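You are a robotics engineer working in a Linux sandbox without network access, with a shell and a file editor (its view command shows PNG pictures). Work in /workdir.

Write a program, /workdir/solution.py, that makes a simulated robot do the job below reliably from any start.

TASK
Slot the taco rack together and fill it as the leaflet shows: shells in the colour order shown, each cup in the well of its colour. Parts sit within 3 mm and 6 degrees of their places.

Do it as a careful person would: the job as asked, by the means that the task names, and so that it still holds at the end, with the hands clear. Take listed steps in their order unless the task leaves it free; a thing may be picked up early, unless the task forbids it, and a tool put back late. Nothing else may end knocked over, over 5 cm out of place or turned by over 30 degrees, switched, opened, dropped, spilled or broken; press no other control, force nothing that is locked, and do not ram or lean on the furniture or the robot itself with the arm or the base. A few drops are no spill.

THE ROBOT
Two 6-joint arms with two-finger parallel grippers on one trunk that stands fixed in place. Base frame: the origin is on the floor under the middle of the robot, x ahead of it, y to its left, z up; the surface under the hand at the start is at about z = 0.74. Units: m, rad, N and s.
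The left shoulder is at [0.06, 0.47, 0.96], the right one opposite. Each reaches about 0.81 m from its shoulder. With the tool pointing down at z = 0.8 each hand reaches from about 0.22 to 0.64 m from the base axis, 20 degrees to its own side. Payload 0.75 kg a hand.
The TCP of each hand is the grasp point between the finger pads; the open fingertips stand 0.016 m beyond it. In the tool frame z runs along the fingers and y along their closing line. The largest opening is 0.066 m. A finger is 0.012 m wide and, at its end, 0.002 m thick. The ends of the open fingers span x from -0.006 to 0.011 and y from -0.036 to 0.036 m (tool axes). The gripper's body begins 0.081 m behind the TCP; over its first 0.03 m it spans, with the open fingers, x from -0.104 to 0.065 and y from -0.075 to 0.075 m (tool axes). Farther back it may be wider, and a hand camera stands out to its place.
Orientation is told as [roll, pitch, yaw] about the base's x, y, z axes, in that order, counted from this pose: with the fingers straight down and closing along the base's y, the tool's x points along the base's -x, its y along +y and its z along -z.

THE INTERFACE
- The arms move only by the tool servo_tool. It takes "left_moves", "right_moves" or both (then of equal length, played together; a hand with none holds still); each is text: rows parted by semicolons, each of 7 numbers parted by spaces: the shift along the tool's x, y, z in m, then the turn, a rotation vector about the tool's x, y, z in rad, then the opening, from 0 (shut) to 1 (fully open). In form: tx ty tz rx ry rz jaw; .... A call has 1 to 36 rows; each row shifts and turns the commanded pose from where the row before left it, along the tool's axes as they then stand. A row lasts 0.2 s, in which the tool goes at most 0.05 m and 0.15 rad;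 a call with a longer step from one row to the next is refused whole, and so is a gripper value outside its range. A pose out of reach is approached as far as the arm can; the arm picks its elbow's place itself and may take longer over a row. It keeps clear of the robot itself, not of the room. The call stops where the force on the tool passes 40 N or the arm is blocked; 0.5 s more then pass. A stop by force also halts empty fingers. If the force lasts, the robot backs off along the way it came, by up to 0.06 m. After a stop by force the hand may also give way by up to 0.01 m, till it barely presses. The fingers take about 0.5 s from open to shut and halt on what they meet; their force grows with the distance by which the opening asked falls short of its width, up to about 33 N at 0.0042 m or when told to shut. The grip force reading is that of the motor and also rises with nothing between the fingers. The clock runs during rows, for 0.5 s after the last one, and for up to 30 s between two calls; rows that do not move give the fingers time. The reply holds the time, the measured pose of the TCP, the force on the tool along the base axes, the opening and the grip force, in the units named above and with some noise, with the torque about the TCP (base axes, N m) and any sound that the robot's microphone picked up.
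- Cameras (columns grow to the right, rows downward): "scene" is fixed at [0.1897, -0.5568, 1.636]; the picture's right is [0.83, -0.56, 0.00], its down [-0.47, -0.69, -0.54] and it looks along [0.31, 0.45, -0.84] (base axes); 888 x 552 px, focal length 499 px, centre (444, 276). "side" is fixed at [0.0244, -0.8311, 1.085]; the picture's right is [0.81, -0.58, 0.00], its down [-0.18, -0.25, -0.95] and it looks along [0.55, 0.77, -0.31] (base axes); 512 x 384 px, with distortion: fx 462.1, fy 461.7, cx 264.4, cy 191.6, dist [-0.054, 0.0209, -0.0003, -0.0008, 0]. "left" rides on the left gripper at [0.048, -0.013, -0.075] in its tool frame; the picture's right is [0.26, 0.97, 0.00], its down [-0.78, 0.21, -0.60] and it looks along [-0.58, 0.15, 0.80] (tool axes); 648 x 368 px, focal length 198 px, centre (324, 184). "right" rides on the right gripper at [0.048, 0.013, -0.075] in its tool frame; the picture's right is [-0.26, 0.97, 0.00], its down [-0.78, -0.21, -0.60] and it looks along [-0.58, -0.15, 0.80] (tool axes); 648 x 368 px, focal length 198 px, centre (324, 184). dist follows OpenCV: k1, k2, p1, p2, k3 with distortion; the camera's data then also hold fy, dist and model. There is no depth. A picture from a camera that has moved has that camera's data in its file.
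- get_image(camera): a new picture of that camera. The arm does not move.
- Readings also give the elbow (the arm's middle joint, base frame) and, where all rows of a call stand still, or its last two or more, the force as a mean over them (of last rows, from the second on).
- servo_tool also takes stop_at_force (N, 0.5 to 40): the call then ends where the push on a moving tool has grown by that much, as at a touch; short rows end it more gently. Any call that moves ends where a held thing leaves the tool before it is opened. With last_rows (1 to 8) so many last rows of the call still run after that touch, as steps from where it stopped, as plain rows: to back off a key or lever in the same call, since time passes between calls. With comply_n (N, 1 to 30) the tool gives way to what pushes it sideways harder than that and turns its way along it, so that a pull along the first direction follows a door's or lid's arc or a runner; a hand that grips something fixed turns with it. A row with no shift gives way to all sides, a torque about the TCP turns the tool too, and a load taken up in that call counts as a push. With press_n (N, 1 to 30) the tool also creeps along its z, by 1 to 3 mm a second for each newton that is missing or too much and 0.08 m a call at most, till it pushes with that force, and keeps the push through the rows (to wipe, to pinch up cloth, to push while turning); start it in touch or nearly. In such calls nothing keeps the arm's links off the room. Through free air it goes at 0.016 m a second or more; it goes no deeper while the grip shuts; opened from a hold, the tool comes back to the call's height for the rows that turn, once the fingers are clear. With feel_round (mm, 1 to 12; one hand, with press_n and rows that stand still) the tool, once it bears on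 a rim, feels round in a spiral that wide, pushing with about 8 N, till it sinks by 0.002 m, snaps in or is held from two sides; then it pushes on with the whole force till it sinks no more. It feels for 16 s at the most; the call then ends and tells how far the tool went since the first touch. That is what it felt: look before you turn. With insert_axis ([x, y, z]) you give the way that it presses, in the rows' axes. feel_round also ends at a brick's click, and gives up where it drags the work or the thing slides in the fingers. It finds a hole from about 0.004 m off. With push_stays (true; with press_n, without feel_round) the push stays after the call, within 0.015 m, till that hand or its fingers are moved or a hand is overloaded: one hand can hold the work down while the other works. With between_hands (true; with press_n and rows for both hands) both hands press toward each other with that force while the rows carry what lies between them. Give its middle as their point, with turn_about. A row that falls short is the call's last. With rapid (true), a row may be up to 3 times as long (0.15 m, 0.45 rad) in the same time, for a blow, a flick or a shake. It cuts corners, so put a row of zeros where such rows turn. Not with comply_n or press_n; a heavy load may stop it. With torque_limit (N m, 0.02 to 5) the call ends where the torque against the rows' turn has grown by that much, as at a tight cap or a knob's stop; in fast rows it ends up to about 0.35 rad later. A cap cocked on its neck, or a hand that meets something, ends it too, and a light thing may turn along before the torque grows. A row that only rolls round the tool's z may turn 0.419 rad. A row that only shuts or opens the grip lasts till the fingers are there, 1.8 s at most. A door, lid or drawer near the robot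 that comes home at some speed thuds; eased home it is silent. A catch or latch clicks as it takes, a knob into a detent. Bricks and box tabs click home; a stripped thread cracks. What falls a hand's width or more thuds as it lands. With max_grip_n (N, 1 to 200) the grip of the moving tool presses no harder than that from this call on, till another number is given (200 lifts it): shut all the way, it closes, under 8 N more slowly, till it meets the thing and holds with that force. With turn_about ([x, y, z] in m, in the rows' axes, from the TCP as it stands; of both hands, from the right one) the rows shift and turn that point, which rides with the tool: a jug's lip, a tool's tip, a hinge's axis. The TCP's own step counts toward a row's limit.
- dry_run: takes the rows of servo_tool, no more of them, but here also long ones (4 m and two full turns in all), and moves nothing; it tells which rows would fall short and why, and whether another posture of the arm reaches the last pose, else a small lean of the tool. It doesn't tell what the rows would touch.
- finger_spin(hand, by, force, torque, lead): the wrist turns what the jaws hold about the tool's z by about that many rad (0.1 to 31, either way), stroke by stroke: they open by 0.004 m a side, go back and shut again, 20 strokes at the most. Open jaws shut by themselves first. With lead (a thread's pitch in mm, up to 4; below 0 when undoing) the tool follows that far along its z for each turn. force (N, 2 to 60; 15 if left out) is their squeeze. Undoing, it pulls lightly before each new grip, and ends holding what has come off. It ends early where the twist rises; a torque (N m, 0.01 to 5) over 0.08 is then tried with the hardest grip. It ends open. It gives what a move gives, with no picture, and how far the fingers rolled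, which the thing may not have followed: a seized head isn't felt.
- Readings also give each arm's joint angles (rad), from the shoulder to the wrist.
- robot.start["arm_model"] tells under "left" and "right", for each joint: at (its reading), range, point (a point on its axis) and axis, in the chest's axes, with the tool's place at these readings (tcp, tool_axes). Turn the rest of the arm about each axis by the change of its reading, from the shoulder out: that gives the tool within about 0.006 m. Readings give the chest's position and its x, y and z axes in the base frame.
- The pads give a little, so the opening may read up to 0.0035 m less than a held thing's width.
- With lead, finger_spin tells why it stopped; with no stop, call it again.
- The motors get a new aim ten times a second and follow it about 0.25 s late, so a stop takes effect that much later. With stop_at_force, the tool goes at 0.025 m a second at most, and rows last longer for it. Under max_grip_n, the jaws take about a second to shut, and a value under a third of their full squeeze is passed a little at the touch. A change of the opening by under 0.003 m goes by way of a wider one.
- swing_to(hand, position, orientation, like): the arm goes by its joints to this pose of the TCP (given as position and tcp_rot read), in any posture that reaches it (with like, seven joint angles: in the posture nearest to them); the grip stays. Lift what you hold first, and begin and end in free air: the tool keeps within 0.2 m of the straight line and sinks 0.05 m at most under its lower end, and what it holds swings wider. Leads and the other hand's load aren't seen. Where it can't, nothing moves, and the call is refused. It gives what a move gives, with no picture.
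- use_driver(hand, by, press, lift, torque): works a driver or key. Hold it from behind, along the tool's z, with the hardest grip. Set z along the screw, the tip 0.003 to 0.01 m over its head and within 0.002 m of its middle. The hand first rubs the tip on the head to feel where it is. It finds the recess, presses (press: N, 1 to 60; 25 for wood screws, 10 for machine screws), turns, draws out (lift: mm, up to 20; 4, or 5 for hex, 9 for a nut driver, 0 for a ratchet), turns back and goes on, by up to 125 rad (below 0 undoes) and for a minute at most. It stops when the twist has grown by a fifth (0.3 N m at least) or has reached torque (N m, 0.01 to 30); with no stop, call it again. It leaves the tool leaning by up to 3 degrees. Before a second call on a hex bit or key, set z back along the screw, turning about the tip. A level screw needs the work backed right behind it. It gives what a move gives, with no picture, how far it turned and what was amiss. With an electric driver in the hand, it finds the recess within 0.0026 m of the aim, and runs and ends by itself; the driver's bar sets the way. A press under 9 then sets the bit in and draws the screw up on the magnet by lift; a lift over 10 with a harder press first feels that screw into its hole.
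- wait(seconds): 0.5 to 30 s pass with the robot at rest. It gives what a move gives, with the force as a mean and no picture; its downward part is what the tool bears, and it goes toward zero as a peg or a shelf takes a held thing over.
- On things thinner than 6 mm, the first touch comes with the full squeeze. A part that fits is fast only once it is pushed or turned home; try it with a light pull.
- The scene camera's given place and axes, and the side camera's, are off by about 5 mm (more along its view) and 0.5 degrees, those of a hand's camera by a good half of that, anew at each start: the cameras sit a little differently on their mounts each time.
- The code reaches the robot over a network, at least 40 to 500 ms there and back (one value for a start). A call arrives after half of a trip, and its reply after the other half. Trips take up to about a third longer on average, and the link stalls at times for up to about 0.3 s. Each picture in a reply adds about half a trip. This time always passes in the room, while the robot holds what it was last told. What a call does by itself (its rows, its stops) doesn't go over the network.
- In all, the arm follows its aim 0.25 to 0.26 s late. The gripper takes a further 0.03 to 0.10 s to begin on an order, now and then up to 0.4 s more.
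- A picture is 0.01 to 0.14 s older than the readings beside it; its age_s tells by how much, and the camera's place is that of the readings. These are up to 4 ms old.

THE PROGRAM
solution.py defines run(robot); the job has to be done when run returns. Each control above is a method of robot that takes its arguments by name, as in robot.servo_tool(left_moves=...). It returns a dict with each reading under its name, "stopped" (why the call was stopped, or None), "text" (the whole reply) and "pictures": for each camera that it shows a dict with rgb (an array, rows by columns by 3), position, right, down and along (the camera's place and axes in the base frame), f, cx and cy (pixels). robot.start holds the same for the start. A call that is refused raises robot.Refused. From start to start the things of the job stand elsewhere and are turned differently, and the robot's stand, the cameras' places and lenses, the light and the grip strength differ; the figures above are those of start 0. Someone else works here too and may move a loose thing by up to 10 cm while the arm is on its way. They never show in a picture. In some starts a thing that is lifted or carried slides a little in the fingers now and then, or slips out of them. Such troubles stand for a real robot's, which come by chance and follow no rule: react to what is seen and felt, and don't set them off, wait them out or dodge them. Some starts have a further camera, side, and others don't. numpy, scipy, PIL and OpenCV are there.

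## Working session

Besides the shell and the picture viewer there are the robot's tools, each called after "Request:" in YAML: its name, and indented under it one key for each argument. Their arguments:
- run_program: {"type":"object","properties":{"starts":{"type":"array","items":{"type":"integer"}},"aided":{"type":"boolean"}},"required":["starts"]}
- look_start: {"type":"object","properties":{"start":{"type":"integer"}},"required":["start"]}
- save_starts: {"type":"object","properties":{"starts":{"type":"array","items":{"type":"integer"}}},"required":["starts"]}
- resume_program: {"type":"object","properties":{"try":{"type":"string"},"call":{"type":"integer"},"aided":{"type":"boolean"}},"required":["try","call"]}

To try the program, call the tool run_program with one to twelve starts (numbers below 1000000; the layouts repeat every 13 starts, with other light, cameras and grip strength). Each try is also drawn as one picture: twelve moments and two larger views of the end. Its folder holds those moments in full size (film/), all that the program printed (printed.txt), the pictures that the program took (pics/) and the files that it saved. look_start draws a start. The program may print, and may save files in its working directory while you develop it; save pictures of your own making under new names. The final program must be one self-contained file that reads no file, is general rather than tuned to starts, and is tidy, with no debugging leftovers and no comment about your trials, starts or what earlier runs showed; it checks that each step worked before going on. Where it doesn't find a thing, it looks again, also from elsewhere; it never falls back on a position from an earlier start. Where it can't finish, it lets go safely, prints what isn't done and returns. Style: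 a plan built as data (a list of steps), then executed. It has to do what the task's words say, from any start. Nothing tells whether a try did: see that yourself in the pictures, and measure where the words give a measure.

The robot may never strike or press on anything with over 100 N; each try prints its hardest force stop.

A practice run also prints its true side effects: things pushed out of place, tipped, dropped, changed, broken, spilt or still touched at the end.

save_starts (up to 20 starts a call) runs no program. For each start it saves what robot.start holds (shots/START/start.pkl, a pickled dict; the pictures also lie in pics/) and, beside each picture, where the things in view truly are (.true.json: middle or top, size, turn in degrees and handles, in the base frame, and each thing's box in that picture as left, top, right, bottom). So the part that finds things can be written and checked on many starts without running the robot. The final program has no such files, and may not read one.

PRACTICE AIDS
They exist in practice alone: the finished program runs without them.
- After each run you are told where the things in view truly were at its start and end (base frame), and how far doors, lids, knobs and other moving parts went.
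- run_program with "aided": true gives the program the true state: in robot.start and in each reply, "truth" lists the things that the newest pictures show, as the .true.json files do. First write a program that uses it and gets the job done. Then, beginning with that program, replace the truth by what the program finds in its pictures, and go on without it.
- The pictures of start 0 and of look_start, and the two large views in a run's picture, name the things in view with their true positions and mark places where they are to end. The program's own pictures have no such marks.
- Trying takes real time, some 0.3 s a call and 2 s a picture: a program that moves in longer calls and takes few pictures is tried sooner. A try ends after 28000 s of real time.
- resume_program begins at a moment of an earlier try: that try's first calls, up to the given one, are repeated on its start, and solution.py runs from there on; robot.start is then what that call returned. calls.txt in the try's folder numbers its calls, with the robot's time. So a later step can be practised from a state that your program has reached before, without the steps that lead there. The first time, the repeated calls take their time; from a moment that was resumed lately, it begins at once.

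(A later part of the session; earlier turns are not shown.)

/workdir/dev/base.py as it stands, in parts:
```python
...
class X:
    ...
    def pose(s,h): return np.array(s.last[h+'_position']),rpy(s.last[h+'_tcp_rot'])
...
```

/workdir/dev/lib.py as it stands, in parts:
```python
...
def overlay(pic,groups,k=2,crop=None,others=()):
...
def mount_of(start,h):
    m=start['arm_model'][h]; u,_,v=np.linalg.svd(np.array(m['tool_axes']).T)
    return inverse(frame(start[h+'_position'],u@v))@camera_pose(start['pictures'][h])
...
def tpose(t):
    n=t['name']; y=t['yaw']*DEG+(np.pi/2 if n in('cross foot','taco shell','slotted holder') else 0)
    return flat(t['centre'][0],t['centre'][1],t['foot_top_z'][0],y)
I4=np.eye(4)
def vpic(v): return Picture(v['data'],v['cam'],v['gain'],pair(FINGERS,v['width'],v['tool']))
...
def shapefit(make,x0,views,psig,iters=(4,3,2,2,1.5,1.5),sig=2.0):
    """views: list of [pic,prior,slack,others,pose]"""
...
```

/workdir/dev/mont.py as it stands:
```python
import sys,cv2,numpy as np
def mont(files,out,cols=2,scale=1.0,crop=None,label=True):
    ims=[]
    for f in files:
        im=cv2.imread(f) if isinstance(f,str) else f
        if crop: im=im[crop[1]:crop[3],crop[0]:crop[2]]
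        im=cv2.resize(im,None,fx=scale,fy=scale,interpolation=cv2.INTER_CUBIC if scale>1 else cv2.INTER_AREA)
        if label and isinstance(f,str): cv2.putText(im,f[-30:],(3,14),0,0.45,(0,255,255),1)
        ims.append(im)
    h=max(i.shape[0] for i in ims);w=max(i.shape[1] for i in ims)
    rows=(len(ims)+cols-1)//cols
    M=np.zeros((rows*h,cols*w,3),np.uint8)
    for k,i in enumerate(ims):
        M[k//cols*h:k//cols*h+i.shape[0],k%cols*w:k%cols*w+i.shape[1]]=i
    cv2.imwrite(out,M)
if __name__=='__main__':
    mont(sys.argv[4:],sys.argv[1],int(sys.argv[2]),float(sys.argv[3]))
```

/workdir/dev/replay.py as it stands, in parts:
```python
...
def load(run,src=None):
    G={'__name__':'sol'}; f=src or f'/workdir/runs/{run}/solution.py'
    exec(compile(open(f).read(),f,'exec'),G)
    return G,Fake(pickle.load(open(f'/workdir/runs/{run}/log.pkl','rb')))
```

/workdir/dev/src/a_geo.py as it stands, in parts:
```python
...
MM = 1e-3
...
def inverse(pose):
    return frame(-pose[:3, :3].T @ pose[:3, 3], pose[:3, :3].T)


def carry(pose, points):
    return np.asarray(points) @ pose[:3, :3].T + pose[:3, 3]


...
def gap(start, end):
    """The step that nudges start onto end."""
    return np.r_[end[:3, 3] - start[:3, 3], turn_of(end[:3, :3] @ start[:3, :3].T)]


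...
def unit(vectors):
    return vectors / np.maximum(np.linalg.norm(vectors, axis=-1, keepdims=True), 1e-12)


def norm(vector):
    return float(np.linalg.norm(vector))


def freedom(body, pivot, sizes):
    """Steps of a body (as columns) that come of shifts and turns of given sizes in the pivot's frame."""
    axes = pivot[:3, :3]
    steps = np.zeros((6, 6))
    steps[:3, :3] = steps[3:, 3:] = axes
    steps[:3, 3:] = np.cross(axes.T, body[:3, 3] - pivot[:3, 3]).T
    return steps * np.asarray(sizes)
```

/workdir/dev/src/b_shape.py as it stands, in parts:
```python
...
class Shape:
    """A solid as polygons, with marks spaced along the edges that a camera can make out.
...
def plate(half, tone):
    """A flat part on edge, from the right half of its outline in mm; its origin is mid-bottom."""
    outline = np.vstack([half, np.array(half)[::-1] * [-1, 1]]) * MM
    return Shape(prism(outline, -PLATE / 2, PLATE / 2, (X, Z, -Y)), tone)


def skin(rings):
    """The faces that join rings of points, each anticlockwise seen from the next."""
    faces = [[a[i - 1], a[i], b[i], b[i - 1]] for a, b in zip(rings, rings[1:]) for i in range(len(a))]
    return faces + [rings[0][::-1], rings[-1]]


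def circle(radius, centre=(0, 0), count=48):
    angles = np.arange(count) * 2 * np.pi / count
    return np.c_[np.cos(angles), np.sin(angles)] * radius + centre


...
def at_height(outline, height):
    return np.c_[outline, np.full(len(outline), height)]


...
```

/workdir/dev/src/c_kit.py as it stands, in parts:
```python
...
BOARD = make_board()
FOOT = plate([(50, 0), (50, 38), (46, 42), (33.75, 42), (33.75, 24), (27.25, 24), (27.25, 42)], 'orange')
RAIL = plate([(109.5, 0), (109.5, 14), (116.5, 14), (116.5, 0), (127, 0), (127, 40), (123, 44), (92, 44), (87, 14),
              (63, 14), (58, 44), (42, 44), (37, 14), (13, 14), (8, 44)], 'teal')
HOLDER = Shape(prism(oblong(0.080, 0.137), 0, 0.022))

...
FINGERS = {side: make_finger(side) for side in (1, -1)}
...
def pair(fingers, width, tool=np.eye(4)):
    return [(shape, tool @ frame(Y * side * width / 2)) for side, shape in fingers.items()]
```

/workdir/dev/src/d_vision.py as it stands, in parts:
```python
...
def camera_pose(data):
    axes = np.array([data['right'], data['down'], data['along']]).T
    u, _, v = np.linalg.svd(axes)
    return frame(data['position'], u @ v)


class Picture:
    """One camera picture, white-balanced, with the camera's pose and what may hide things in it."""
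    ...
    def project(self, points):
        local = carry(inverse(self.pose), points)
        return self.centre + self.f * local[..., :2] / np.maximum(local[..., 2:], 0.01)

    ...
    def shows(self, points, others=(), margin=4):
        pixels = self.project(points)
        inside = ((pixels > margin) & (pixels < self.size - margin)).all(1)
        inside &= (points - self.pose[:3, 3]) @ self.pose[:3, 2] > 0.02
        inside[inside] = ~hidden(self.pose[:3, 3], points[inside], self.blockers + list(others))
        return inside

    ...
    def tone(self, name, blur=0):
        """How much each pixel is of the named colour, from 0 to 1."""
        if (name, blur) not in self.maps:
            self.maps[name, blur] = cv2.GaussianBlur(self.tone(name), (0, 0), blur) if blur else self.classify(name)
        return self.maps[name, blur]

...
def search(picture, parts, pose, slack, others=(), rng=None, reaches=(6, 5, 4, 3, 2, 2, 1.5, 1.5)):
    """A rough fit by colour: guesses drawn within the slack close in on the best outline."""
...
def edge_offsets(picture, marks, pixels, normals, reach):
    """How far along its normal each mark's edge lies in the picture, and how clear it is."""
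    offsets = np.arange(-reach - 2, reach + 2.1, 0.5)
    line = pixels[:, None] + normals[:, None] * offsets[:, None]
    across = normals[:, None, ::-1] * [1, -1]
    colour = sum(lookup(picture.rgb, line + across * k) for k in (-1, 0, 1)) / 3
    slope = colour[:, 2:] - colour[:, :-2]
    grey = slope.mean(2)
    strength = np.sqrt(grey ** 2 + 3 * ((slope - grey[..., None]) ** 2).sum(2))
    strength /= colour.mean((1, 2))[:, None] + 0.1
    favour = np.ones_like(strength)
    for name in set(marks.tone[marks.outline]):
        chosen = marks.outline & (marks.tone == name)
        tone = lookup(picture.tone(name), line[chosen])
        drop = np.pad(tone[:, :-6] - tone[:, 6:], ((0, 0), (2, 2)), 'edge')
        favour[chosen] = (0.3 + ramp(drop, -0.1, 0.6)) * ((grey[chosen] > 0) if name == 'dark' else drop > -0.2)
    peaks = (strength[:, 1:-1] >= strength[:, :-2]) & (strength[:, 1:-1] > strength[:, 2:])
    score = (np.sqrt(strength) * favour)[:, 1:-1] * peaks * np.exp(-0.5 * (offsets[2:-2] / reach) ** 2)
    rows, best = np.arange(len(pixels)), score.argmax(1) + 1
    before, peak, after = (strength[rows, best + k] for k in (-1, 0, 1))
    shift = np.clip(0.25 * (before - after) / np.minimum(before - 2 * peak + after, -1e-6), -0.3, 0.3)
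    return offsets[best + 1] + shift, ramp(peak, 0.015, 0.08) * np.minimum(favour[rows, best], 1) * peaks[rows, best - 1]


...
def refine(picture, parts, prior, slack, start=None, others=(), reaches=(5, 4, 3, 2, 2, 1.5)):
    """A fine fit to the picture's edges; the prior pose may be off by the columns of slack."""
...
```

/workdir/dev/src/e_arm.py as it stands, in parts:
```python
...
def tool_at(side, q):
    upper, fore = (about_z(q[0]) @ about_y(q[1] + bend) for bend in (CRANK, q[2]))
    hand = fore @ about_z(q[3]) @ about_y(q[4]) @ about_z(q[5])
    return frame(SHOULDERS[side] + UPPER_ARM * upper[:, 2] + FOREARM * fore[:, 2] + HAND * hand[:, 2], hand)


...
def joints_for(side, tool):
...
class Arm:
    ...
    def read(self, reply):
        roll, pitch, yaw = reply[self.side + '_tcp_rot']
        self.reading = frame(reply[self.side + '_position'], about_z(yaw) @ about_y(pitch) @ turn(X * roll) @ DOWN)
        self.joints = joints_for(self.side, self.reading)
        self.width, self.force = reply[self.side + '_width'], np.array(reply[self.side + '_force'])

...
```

View /workdir/dev/v/a.png

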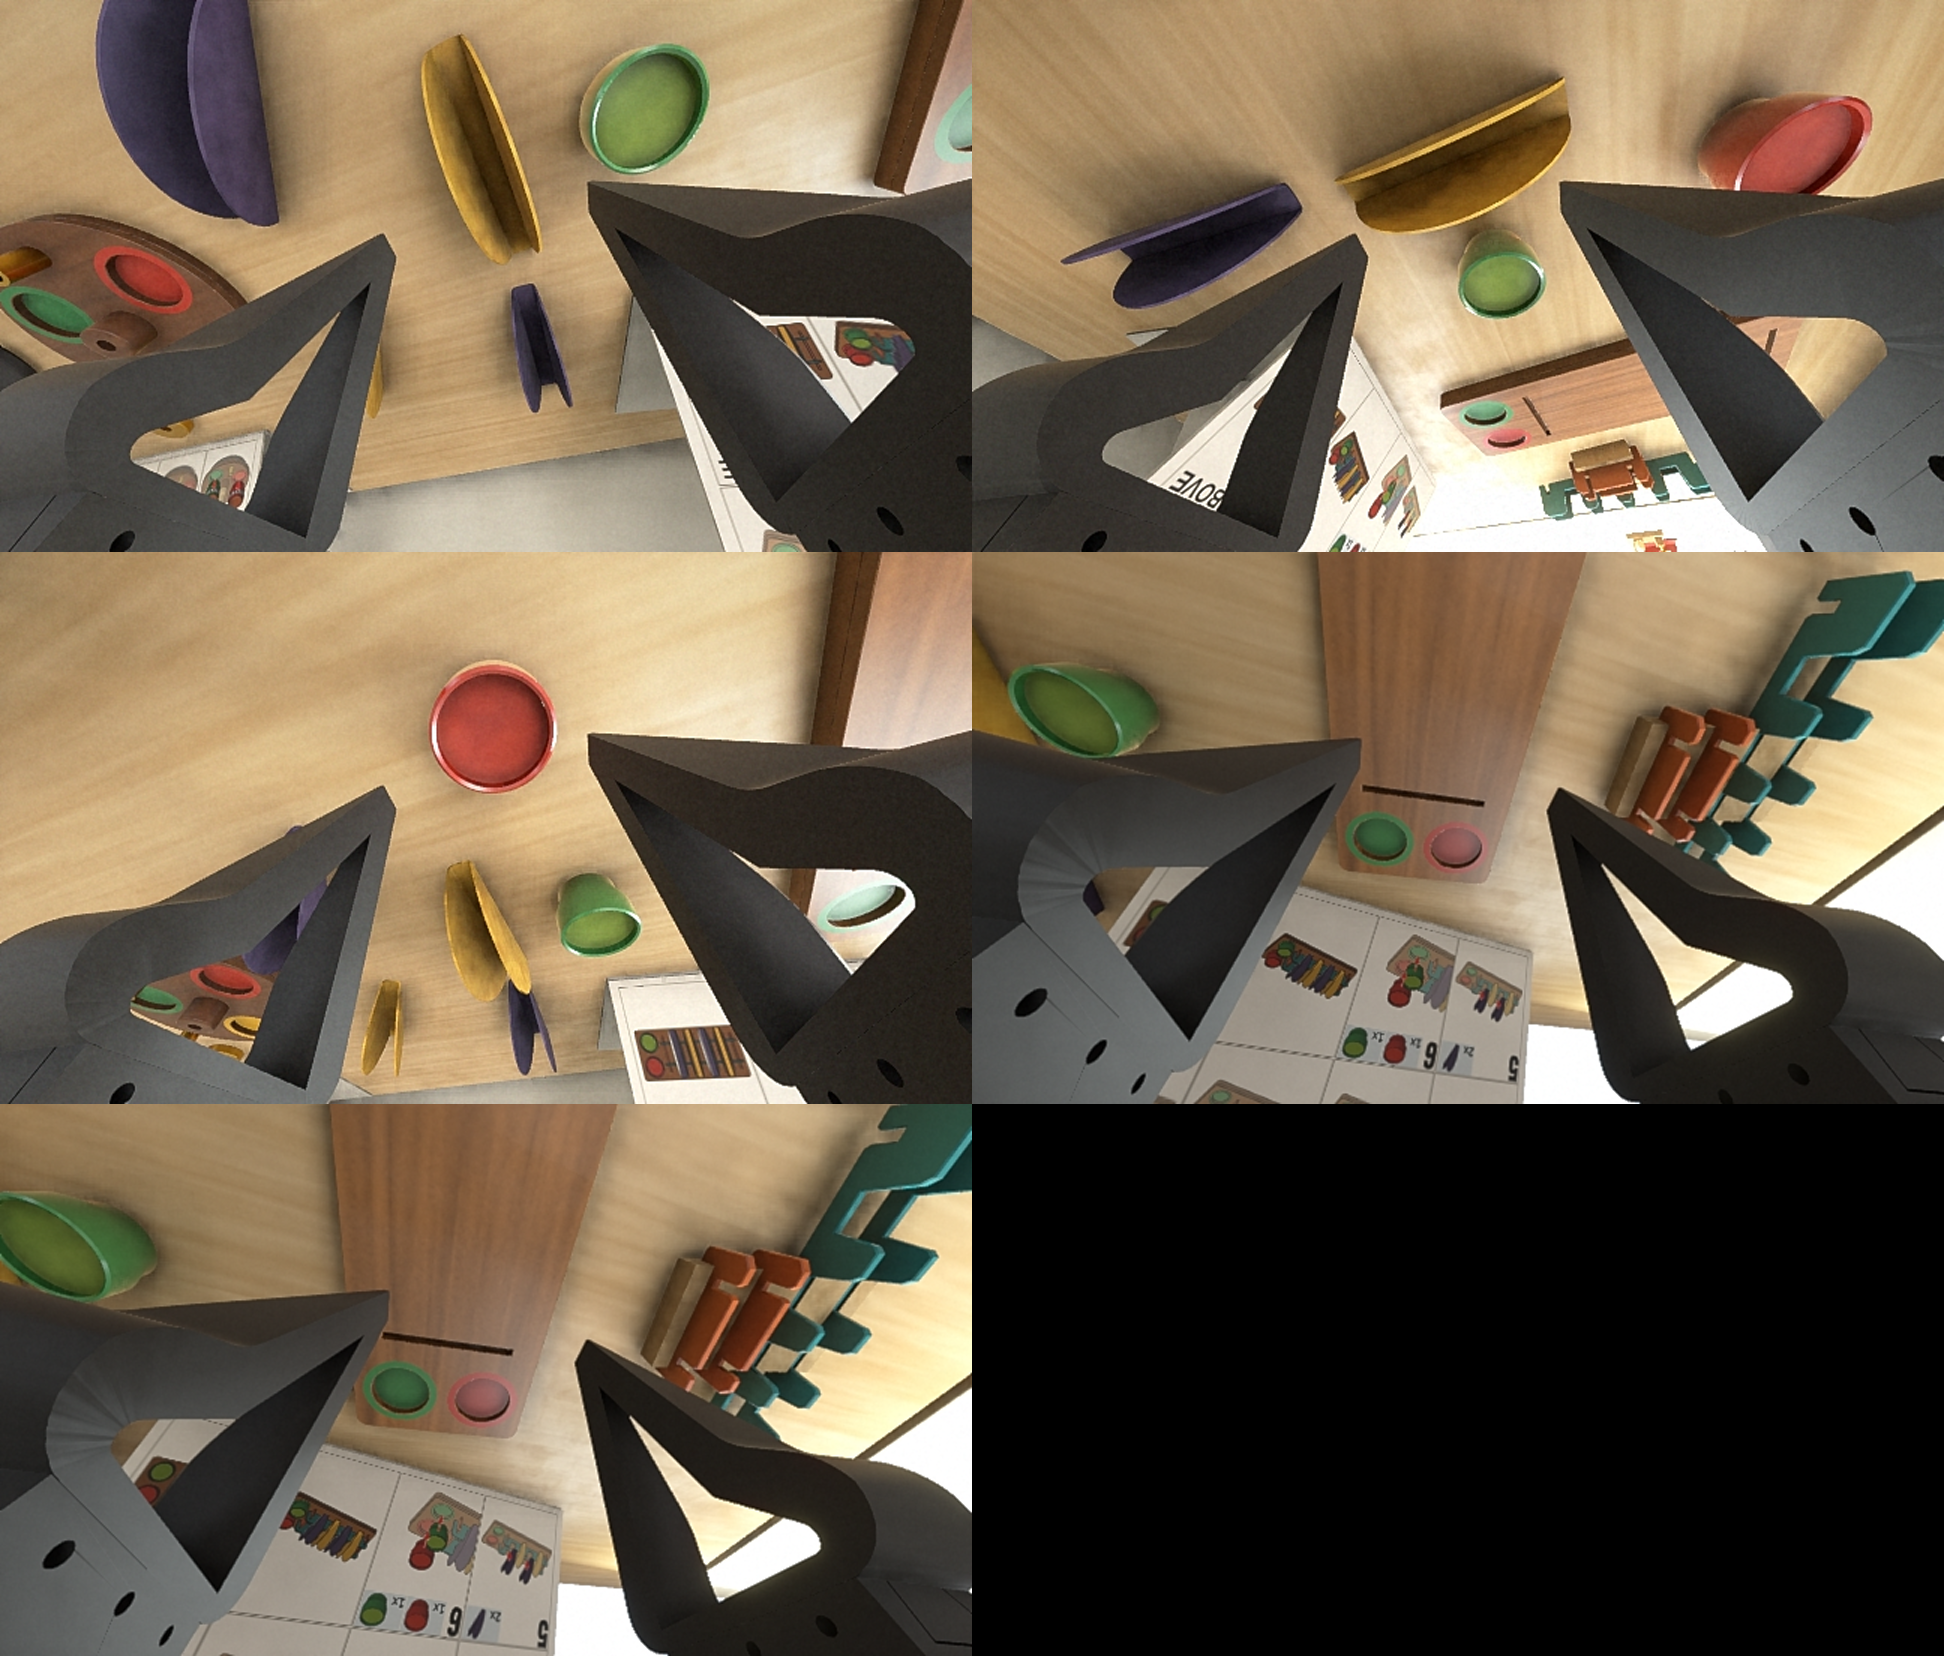

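```bash
cd /workdir; cat > dev/t12.py <<'E'
exec(open('/workdir/dev/lib.py').read())
tr=[t for t in json.load(open(glob.glob('shots/7/pics/*scene.true.json')[0]))]
def shell(x,tone='yellow'):
    w0,t,z0,fl,L,w1,e=x
    rings=[]
    for a in np.linspace(0,np.pi,25):
        xx,z=-L*np.sign(np.cos(a))*abs(np.cos(a))**(1+e/20),z0+(61-z0)*max(np.sin(a),0)**(1+e/20)
        y=w0+(w1-w0)*z/61; yf=w0+(w1-w0)*fl/61-t; z=max(z,fl+.3)
        rings.append(np.array([(xx,-w0,0),(xx,w0,0),(xx,y,z),(xx,y-t,z),(xx,yf,fl),(xx,-yf,fl),(xx,t-y,z),(xx,-y,z)])*MM)
    return Shape(skin(rings),tone,creases=False)
mounts=pickle.load(open('dev/mounts.pkl','rb'))
D=pickle.load(open('dev/v7.pkl','rb'))['007_start7']
vr=[v for v in D if v['side']=='right'][-1]
mount=inverse(vr['tool'])@vr['cam']; off=np.array([-3.6,-13.09,14.67,34.56,13.68,47.68])*1e-3
pics=[]
for n in('082','085','087'):
    d=json.load(open(f'runs/003_start7/pics/{n}_right.json')); d['rgb']=cv2.imread(f'runs/003_start7/pics/{n}_right.png')[...,::-1]
    tool=camera_pose(d)@inverse(mount_of(pickle.load(open('shots/7/start.pkl','rb')),'right'))
    tool=tool_at('right',joints_for('right',tool)+off)
    pics.append(Picture(d,tool@mount,vr['gain'],pair(FINGERS,.066,tool)))
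if __name__=='__main__':
  x0=[10,3,5,3,68,18,0]; views=[]
  print([(t['name'],t['centre'],t['size']) for t in tr if 'shell' in t['name'] or 'cup' in t['name']])
  for pic in pics:
    for t in tr:
        if t['name']!='taco shell': continue
        p=tpose(t); best=None
        if pic.shows(carry(p,shell(x0).corners)).mean()<.7: continue
        sl=np.c_[freedom(p,p,[.008,.008,.002,0,0,.05]),freedom(p,pic.pose,[.001]*3+[.005]*3)]
        for tone in('yellow','purple'):
            sh=shell(x0,tone); f=refine(pic,[(sh,I4)],p,sl,search(pic,[(sh,I4)],p,sl))
            if best is None or f.support>best[0].support: best=f,tone
        print(t['centre'],best[1],best[0].support,best[0].count)
        if best[0].support>.4: pic.maps['any',0]=np.maximum(pic.tone('yellow'),pic.tone('purple')); views.append([pic,p,sl,[],best[0].pose])
  x=shapefit(lambda x:shell(x,'any'),x0,views,0,iters=(4,3,3,2,2,2,1.5,1.5),sig=3)
  ims=[]
  for v in views:
    c=v[0].project(carry(v[4],(0,0,.03))).astype(int); c=np.clip(c,(90,90),(648-90,368-90))
    ims.append(overlay(v[0],[([(shell(x,'any'),I4)],v[4],(0,255,0))],3,(c[0]-90,c[1]-90,c[0]+90,c[1]+90)))
  mont(ims,'dev/v/a.png',3,1)
E
python dev/t12.py
```

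```text
Traceback (most recent call last):
  File "/workdir/dev/t12.py", line 23, in <module>
    print([(t['name'],t['centre'],t['size']) for t in tr if 'shell' in t['name'] or 'cup' in t['name']])
                                                                       ~^^^^^^^^
TypeError: string indices must be integers, not 'str'
```

View /workdir/dev/v/a.png

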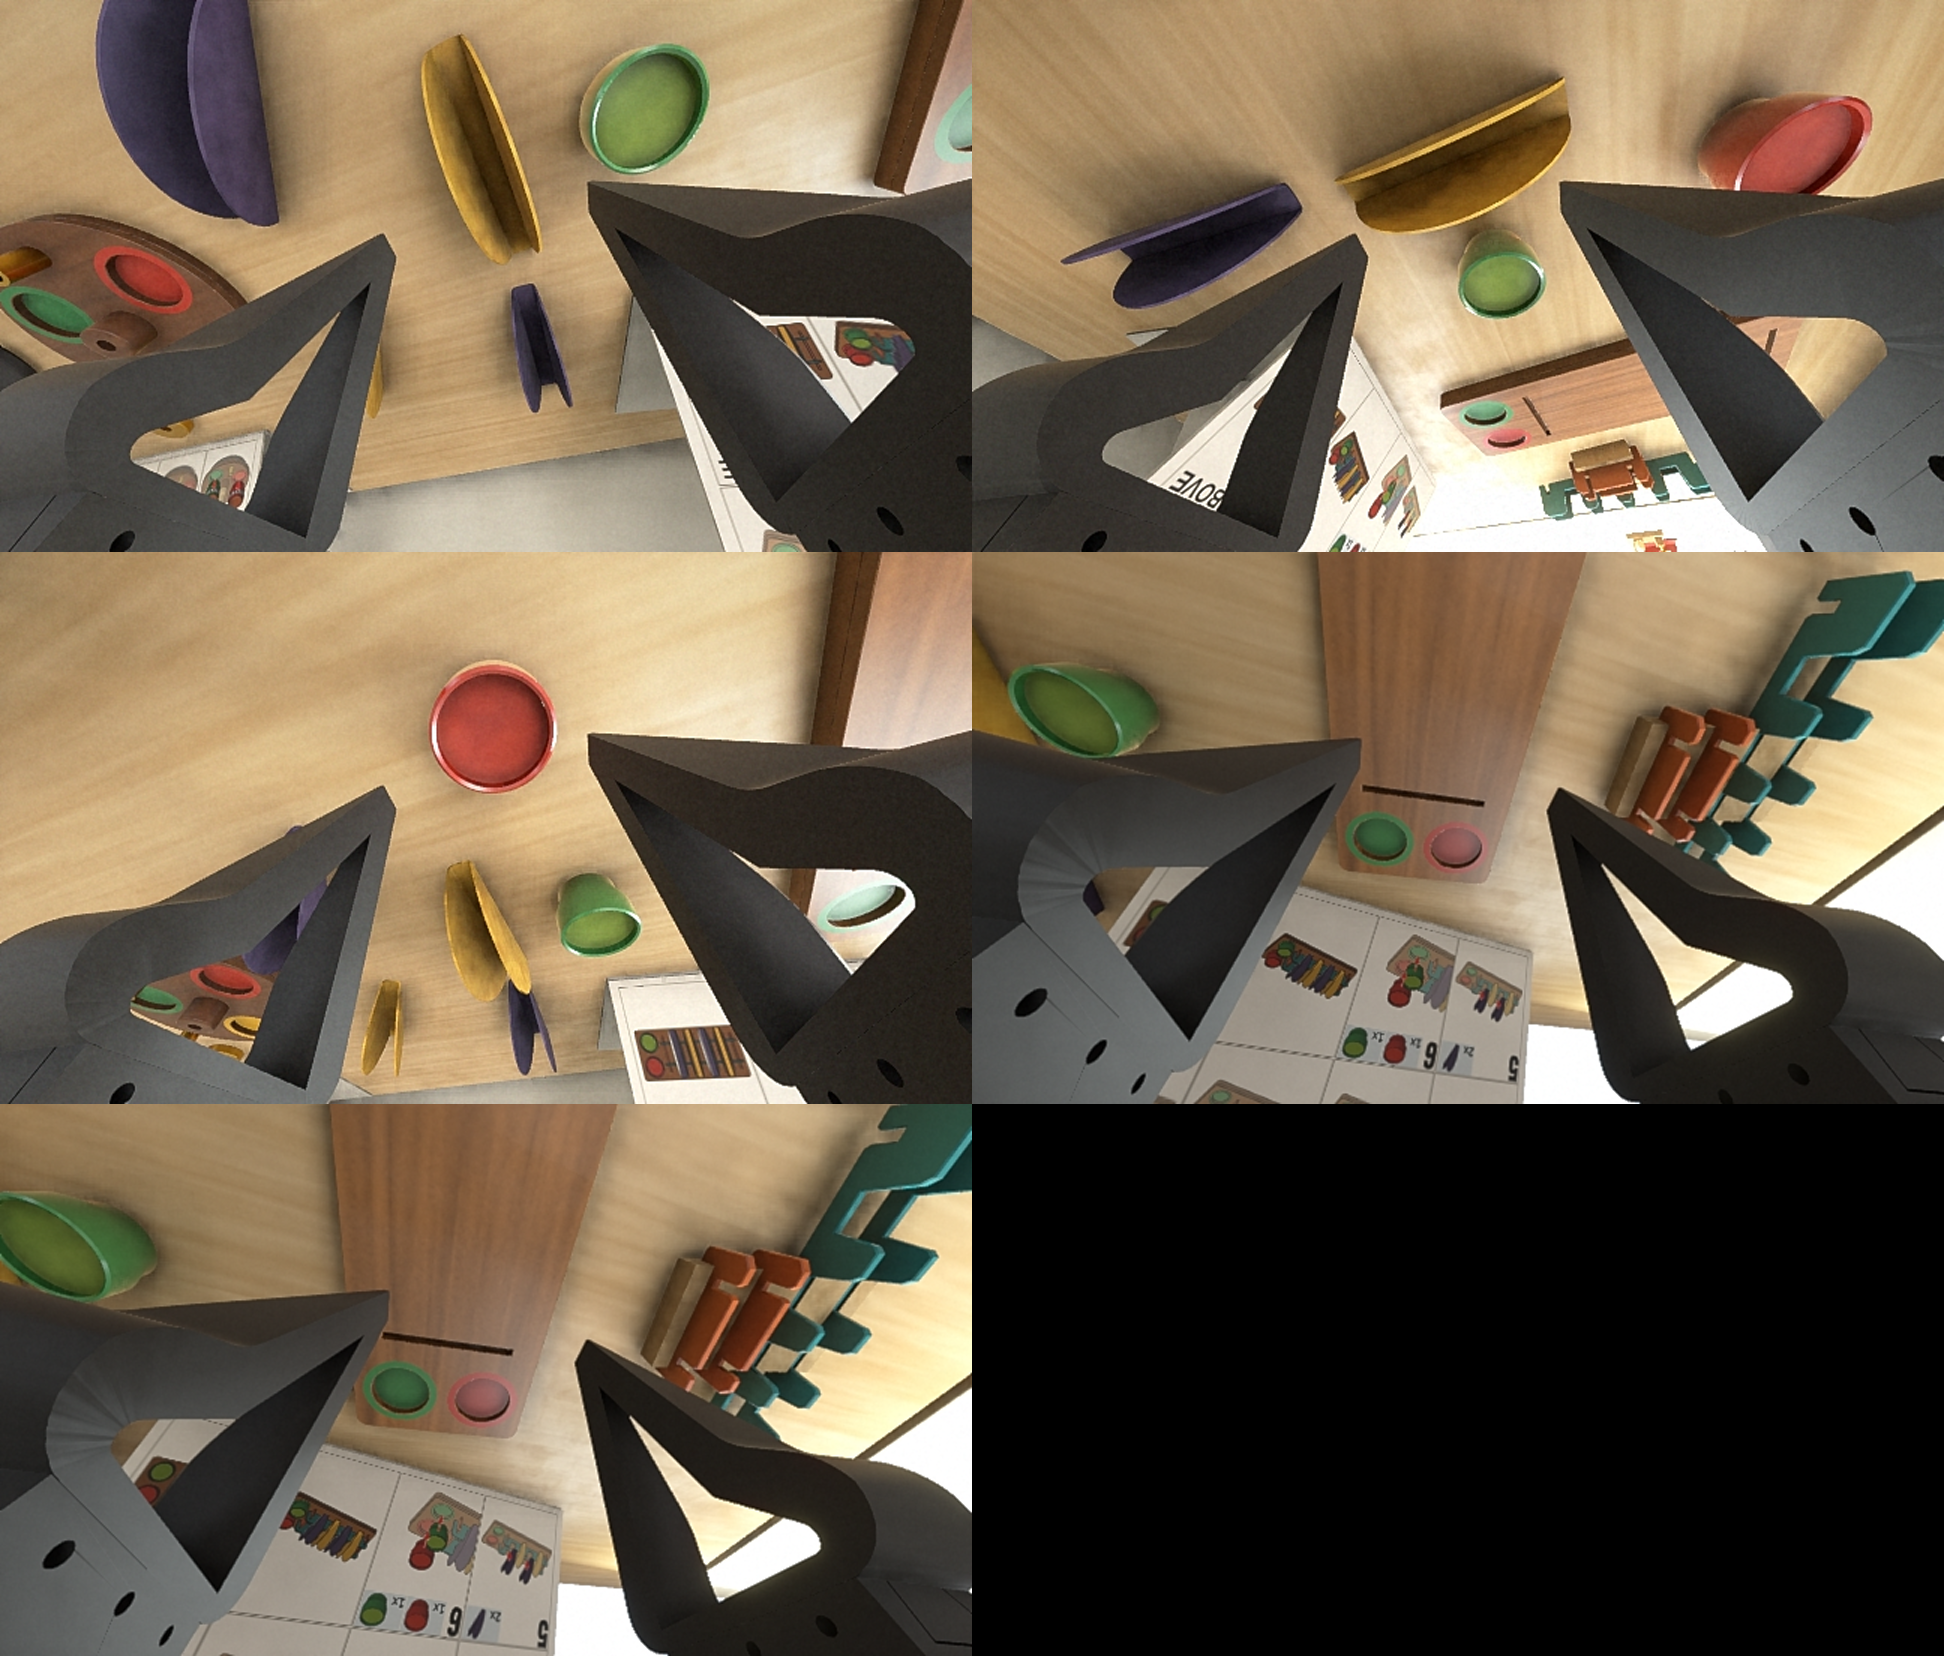

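```bash
cd /workdir; head -c 700 shots/7/pics/000_scene.true.json; echo; cat >> dev/lib.py <<'E'
def truth_of(n):
    out={}
    for f in sorted(glob.glob(f'/workdir/shots/{n}/pics/*.true.json')):
        d=json.load(open(f)); d=[v for v in d.values() if isinstance(v,list)][0]
        for t in d: out[(t['name'],tuple(t['centre']))]=t
    return list(out.values())
E
sed -i 's/^tr=.*/tr=truth_of(7)/' dev/t12.py; rm dev/v/a.png; python dev/t12.py
```

```text
{"time_s": 0.0, "things": [{"name": "taco board", "centre": [0.43, 0.017, 0.749], "size": [0.34, 0.146, 0.018], "yaw": 6.0, "tilt": 0, "foot_top_z": [0.74, 0.758], "box": [350, 279, 555, 363]}, {"name": "cross foot", "centre": [0.433, 0.231, 0.767], "size": [0.005, 0.1, 0.042], "yaw": -78.0, "tilt": 0, "foot_top_z": [0.746, 0.788], "box": [389, 410, 459, 428]}, {"name": "notched rail", "centre": [0.418, 0.299, 0.768], "size": [0.254, 0.005, 0.044], "yaw": 12.0, "tilt": 0, "foot_top_z": [0.746, 0.79], "box": [329, 454, 517, 473]}, {"name": "cross foot", "centre": [0.44, 0.196, 0.767], "size": [0.005, 0.1, 0.042], "yaw": -78.0, "tilt": 0, "foot_top_z": [0.746, 0.788], "box": [391, 389, 458, 40
[('taco shell', [0.628, -0.449, 0.771], [0.036, 0.136, 0.061]), ('taco shell', [0.673, -0.29, 0.771], [0.036, 0.136, 0.061]), ('taco shell', [0.502, -0.281, 0.771], [0.036, 0.136, 0.061]), ('taco shell', [0.426, -0.408, 0.771], [0.036, 0.136, 0.061]), ('guacamole cup', [0.497, -0.199, 0.76], [0.056, 0.056, 0.04]), ('salsa cup', [0.339, -0.226, 0.76], [0.056, 0.056, 0.04])]
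[0.673, -0.29, 0.771] yellow 0.8607594936708861 68
[0.502, -0.281, 0.771] purple 0.8032786885245902 98
[0.426, -0.408, 0.771] purple 0.7455621301775148 126
[0.673, -0.29, 0.771] yellow 0.7657142857142857 134
[0.502, -0.281, 0.771] yellow 0.6108108108108108 113
[0.628, -0.449, 0.771] purple 0.8902439024390244 73
[0.673, -0.29, 0.771] purple 0.9024390243902439 74
[0.502, -0.281, 0.771] yellow 0.8173913043478261 94
4 [ 9.37  1.54  0.18  2.52 68.05 17.39  0.46] sup 0.73
3 [ 9.33  1.21 -1.61  2.27 68.5  17.27  0.64] sup 0.79
3 [ 9.29  0.84 -4.14  1.95 68.93 17.18  0.52] sup 0.78
2 [ 9.32  0.77 -4.26  1.9  69.12 17.19  0.65] sup 0.82
2 [ 9.31  0.68 -4.3   2.04 69.07 17.17  0.7 ] sup 0.82
2 [ 9.3   0.56 -4.06  1.98 68.96 17.15  0.81] sup 0.83
1.5 [ 9.31  0.57 -3.65  2.05 69.01 17.18  0.91] sup 0.85
1.5 [ 9.31  0.6  -3.26  2.32 68.97 17.2   0.97] sup 0.85
sd [0.16 0.18 1.31 0.82 0.48 0.13 0.26]
```

View /workdir/dev/v/a.png

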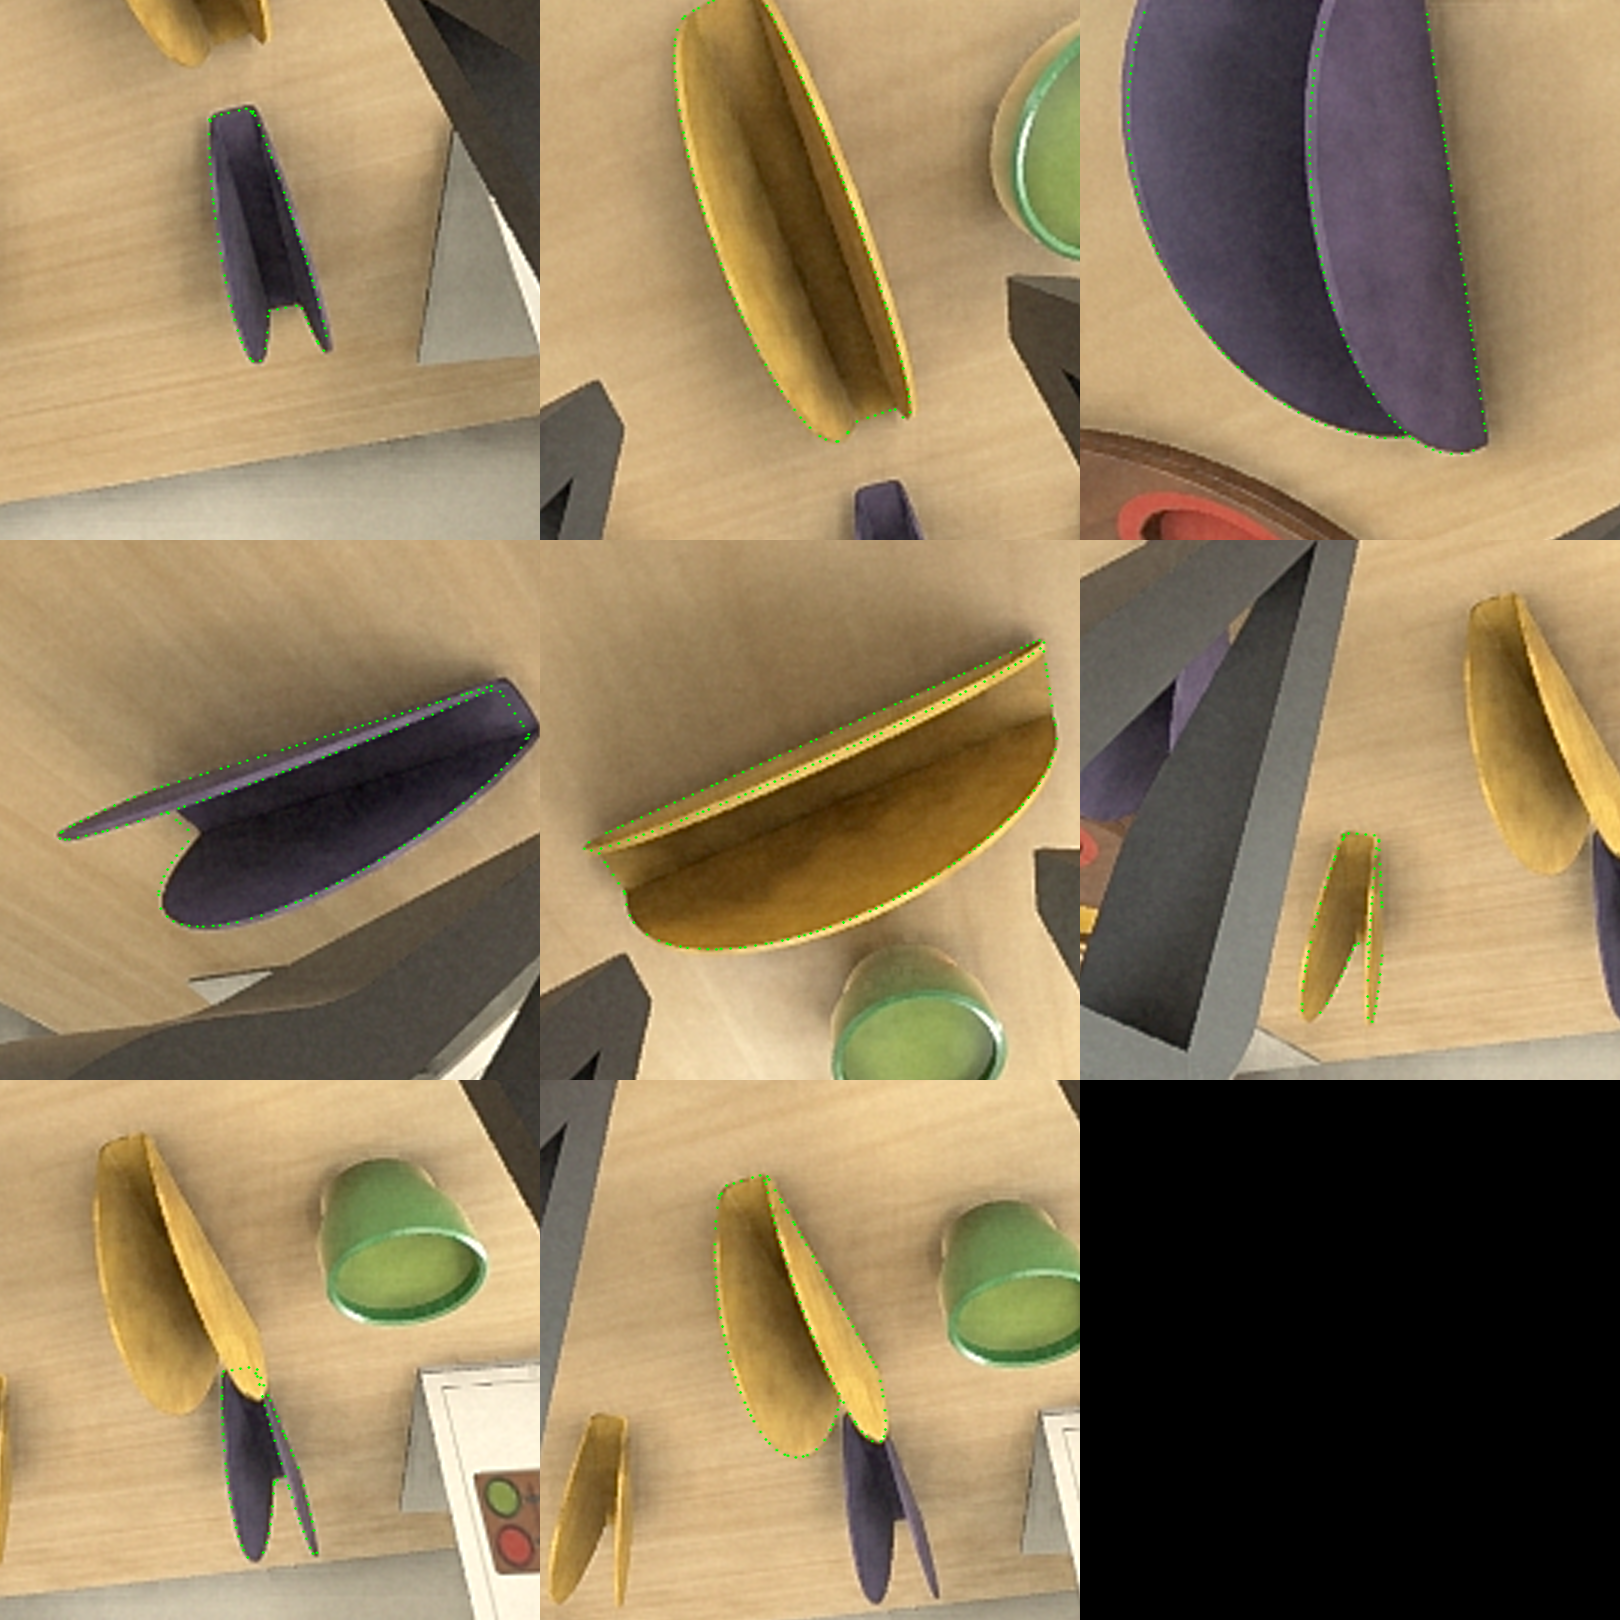

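```bash
cd /workdir; python - <<'E'
import re
p='dev/src/d_vision.py'; s=open(p).read()
s=s.replace("""    grey = slope.mean(2)
    strength = np.sqrt(grey ** 2 + 3 * ((slope - grey[..., None]) ** 2).sum(2))
""","""    shading = (slope * unit(colour[:, 1:-1] + 0.01)).sum(2)
    strength = np.sqrt(np.maximum(6 * (slope ** 2).sum(2) - 5.8 * shading ** 2, 0))
""").replace("(grey[chosen] > 0)","(shading[chosen] > 0)")
open(p,'w').write(s)
p='dev/src/c_kit.py'; s=open(p).read()
a=s.index('FOOT = plate'); b=s.index('HOLDER = ')
s=s[:a]+"""FOOT = plate([(48.3, 0), (50, 1.7), (50, 36.7), (44.7, 42), (35.1, 42), (33.6, 38.9), (33.6, 22), (27.2, 22),
              (27.2, 38.9), (25.7, 42)], 'orange')
RAIL = plate([(108, 0), (110, 3), (110, 15.7), (116.2, 15.7), (116.2, 3), (118.2, 0), (127, 0), (127, 38), (121, 44)]
             + [(bay + x, z) for bay in (75, 25) for x, z in
                ((18.3, 44), (15.4, 40.3), (11.6, 14), (-11.6, 14), (-15.4, 40.3), (-18.3, 44))], 'teal')
"""+s[b:]
open(p,'w').write(s)
E
cat > dev/t13.py <<'E'
__name__='x'; exec(open('/workdir/dev/t12.py').read())
def cup(x,tone='any'):
    r0,r1,z1,r2,z2,ri=x
    prof=[(r0,0),(r1,z1),(r2,z2),(28,40)]
    rim=at_height(circle(ri*MM),.04)
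    return Shape(skin([at_height(circle(r*MM),z*MM) for r,z in prof]),tone,[(a,b,Z,unit(np.cross(b-a,Z)),'inner') for a,b in zip(rim,np.roll(rim,-1,0))])
allp=pics+[vpic(v) for v in D if v['i']<37]
for pic in allp: pic.maps['any',0]=np.maximum(pic.tone('yellow'),pic.tone('purple')); pic.maps['inner',0]=pic.tone('red')*0
for kind,mk,x0 in(('shell',lambda x:shell(x,'any'),[10,2.5,3,2.5,68,18,0]),('cup',cup,[21,24,12,27,30,25.5])):
    views=[]
    for pic in allp:
        if kind=='cup': pic.maps={k:v for k,v in pic.maps.items() if k[0]!='any'}; pic.maps['any',0]=np.maximum(pic.tone('red'),pic.tone('green'))
        for t in tr:
            if kind not in t['name']: continue
            p=tpose(t); sh=mk(x0)
            if pic.shows(carry(p,sh.corners)).mean()<.7 or norm(p[:3,3]-pic.pose[:3,3])>.3: continue
            sl=np.c_[freedom(p,p,[.008,.008,.002,0,0,.05*(kind=='shell')]),freedom(p,pic.pose,[.001]*3+[.005]*3)]
            f=refine(pic,[(sh,I4)],p,sl,search(pic,[(sh,I4)],p,sl),reaches=(2,2,1.5))
            print(kind,t['centre'],'%.2f'%f.support,f.count,gap(p,f.pose)*1e3)
            if f.support>.4: views.append([pic,p,sl,[],f.pose])
    x=shapefit(mk,x0,views,0,iters=(2,2,2,1.5,1.5),sig=2)
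ims=[]
for v in views[:9]:
    c=v[0].project(carry(v[4],(0,0,.02))).astype(int); c=np.clip(c,(55,55),(648-55,368-55))
    ims.append(overlay(v[0],[([(cup(x),I4)],v[4],(255,0,0))],4,(c[0]-55,c[1]-55,c[0]+55,c[1]+55)))
mont(ims,'dev/v/a.png',3,1)
E
rm dev/v/a.png; python dev/t13.py
```

```text
shell [0.502, -0.281, 0.771] 0.77 96 [ -6.25   2.19  -2.63   0.64   1.26 -10.82]
shell [0.426, -0.408, 0.771] 0.68 115 [-6.54 -1.63 -2.41  1.23  1.14 -5.86]
shell [0.673, -0.29, 0.771] 0.72 125 [ 0.78  3.77 -3.77  1.41  3.8   8.76]
shell [0.502, -0.281, 0.771] 0.75 143 [-7.06  3.19 -3.17 -1.67  0.94 11.67]
shell [0.502, -0.281, 0.771] 0.72 81 [-4.68  0.15 -1.46  0.01  1.75 -7.26]
2 [ 9.73  2.21  2.84  2.42 67.38 17.69  0.62] sup 0.74
2 [ 9.7   1.99  2.1   2.14 67.51 17.56  0.8 ] sup 0.74
2 [ 9.69  1.81  1.46  2.01 67.73 17.5   0.88] sup 0.74
1.5 [ 9.67  1.74  1.4   2.   67.69 17.49  0.91] sup 0.77
1.5 [ 9.67  1.71  1.19  1.93 67.77 17.49  0.9 ] sup 0.76
sd [0.19 0.23 1.25 0.84 0.53 0.17 0.26]
cup [0.497, -0.199, 0.76] 0.81 136 [-7.26  4.7   0.05  0.31  0.87  0.25]
cup [0.497, -0.199, 0.76] 0.90 99 [-8.77  4.25  0.35  0.36  0.65  0.42]
cup [0.339, -0.226, 0.76] 0.82 103 [-9.24  2.67  1.16  1.19  1.94  0.19]
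cup [0.497, -0.199, 0.76] 0.91 90 [-4.29  2.11 -1.03 -0.43  0.76  0.18]
cup [0.339, -0.226, 0.76] 0.81 137 [-6.99  1.16 -0.37  0.59  0.5   0.  ]
cup [0.339, -0.226, 0.76] 0.81 50 [-4.15  4.73 -0.07  0.51  0.32  0.41]
cup [0.339, -0.226, 0.76] 0.83 69 [-4.79  4.59  0.26  0.69  0.11  0.46]
2 [20.77 24.03 12.41 26.87 29.95 25.19] sup 0.81
2 [20.56 23.98 12.58 26.57 29.9  25.01] sup 0.87
2 [20.51 23.87 12.63 26.34 30.08 24.96] sup 0.85
1.5 [20.53 23.68 12.28 26.1  30.18 24.93] sup 0.88
1.5 [20.56 23.59 12.24 25.8  30.23 24.92] sup 0.88
sd [0.24 0.49 1.85 0.47 1.94 0.07]
```

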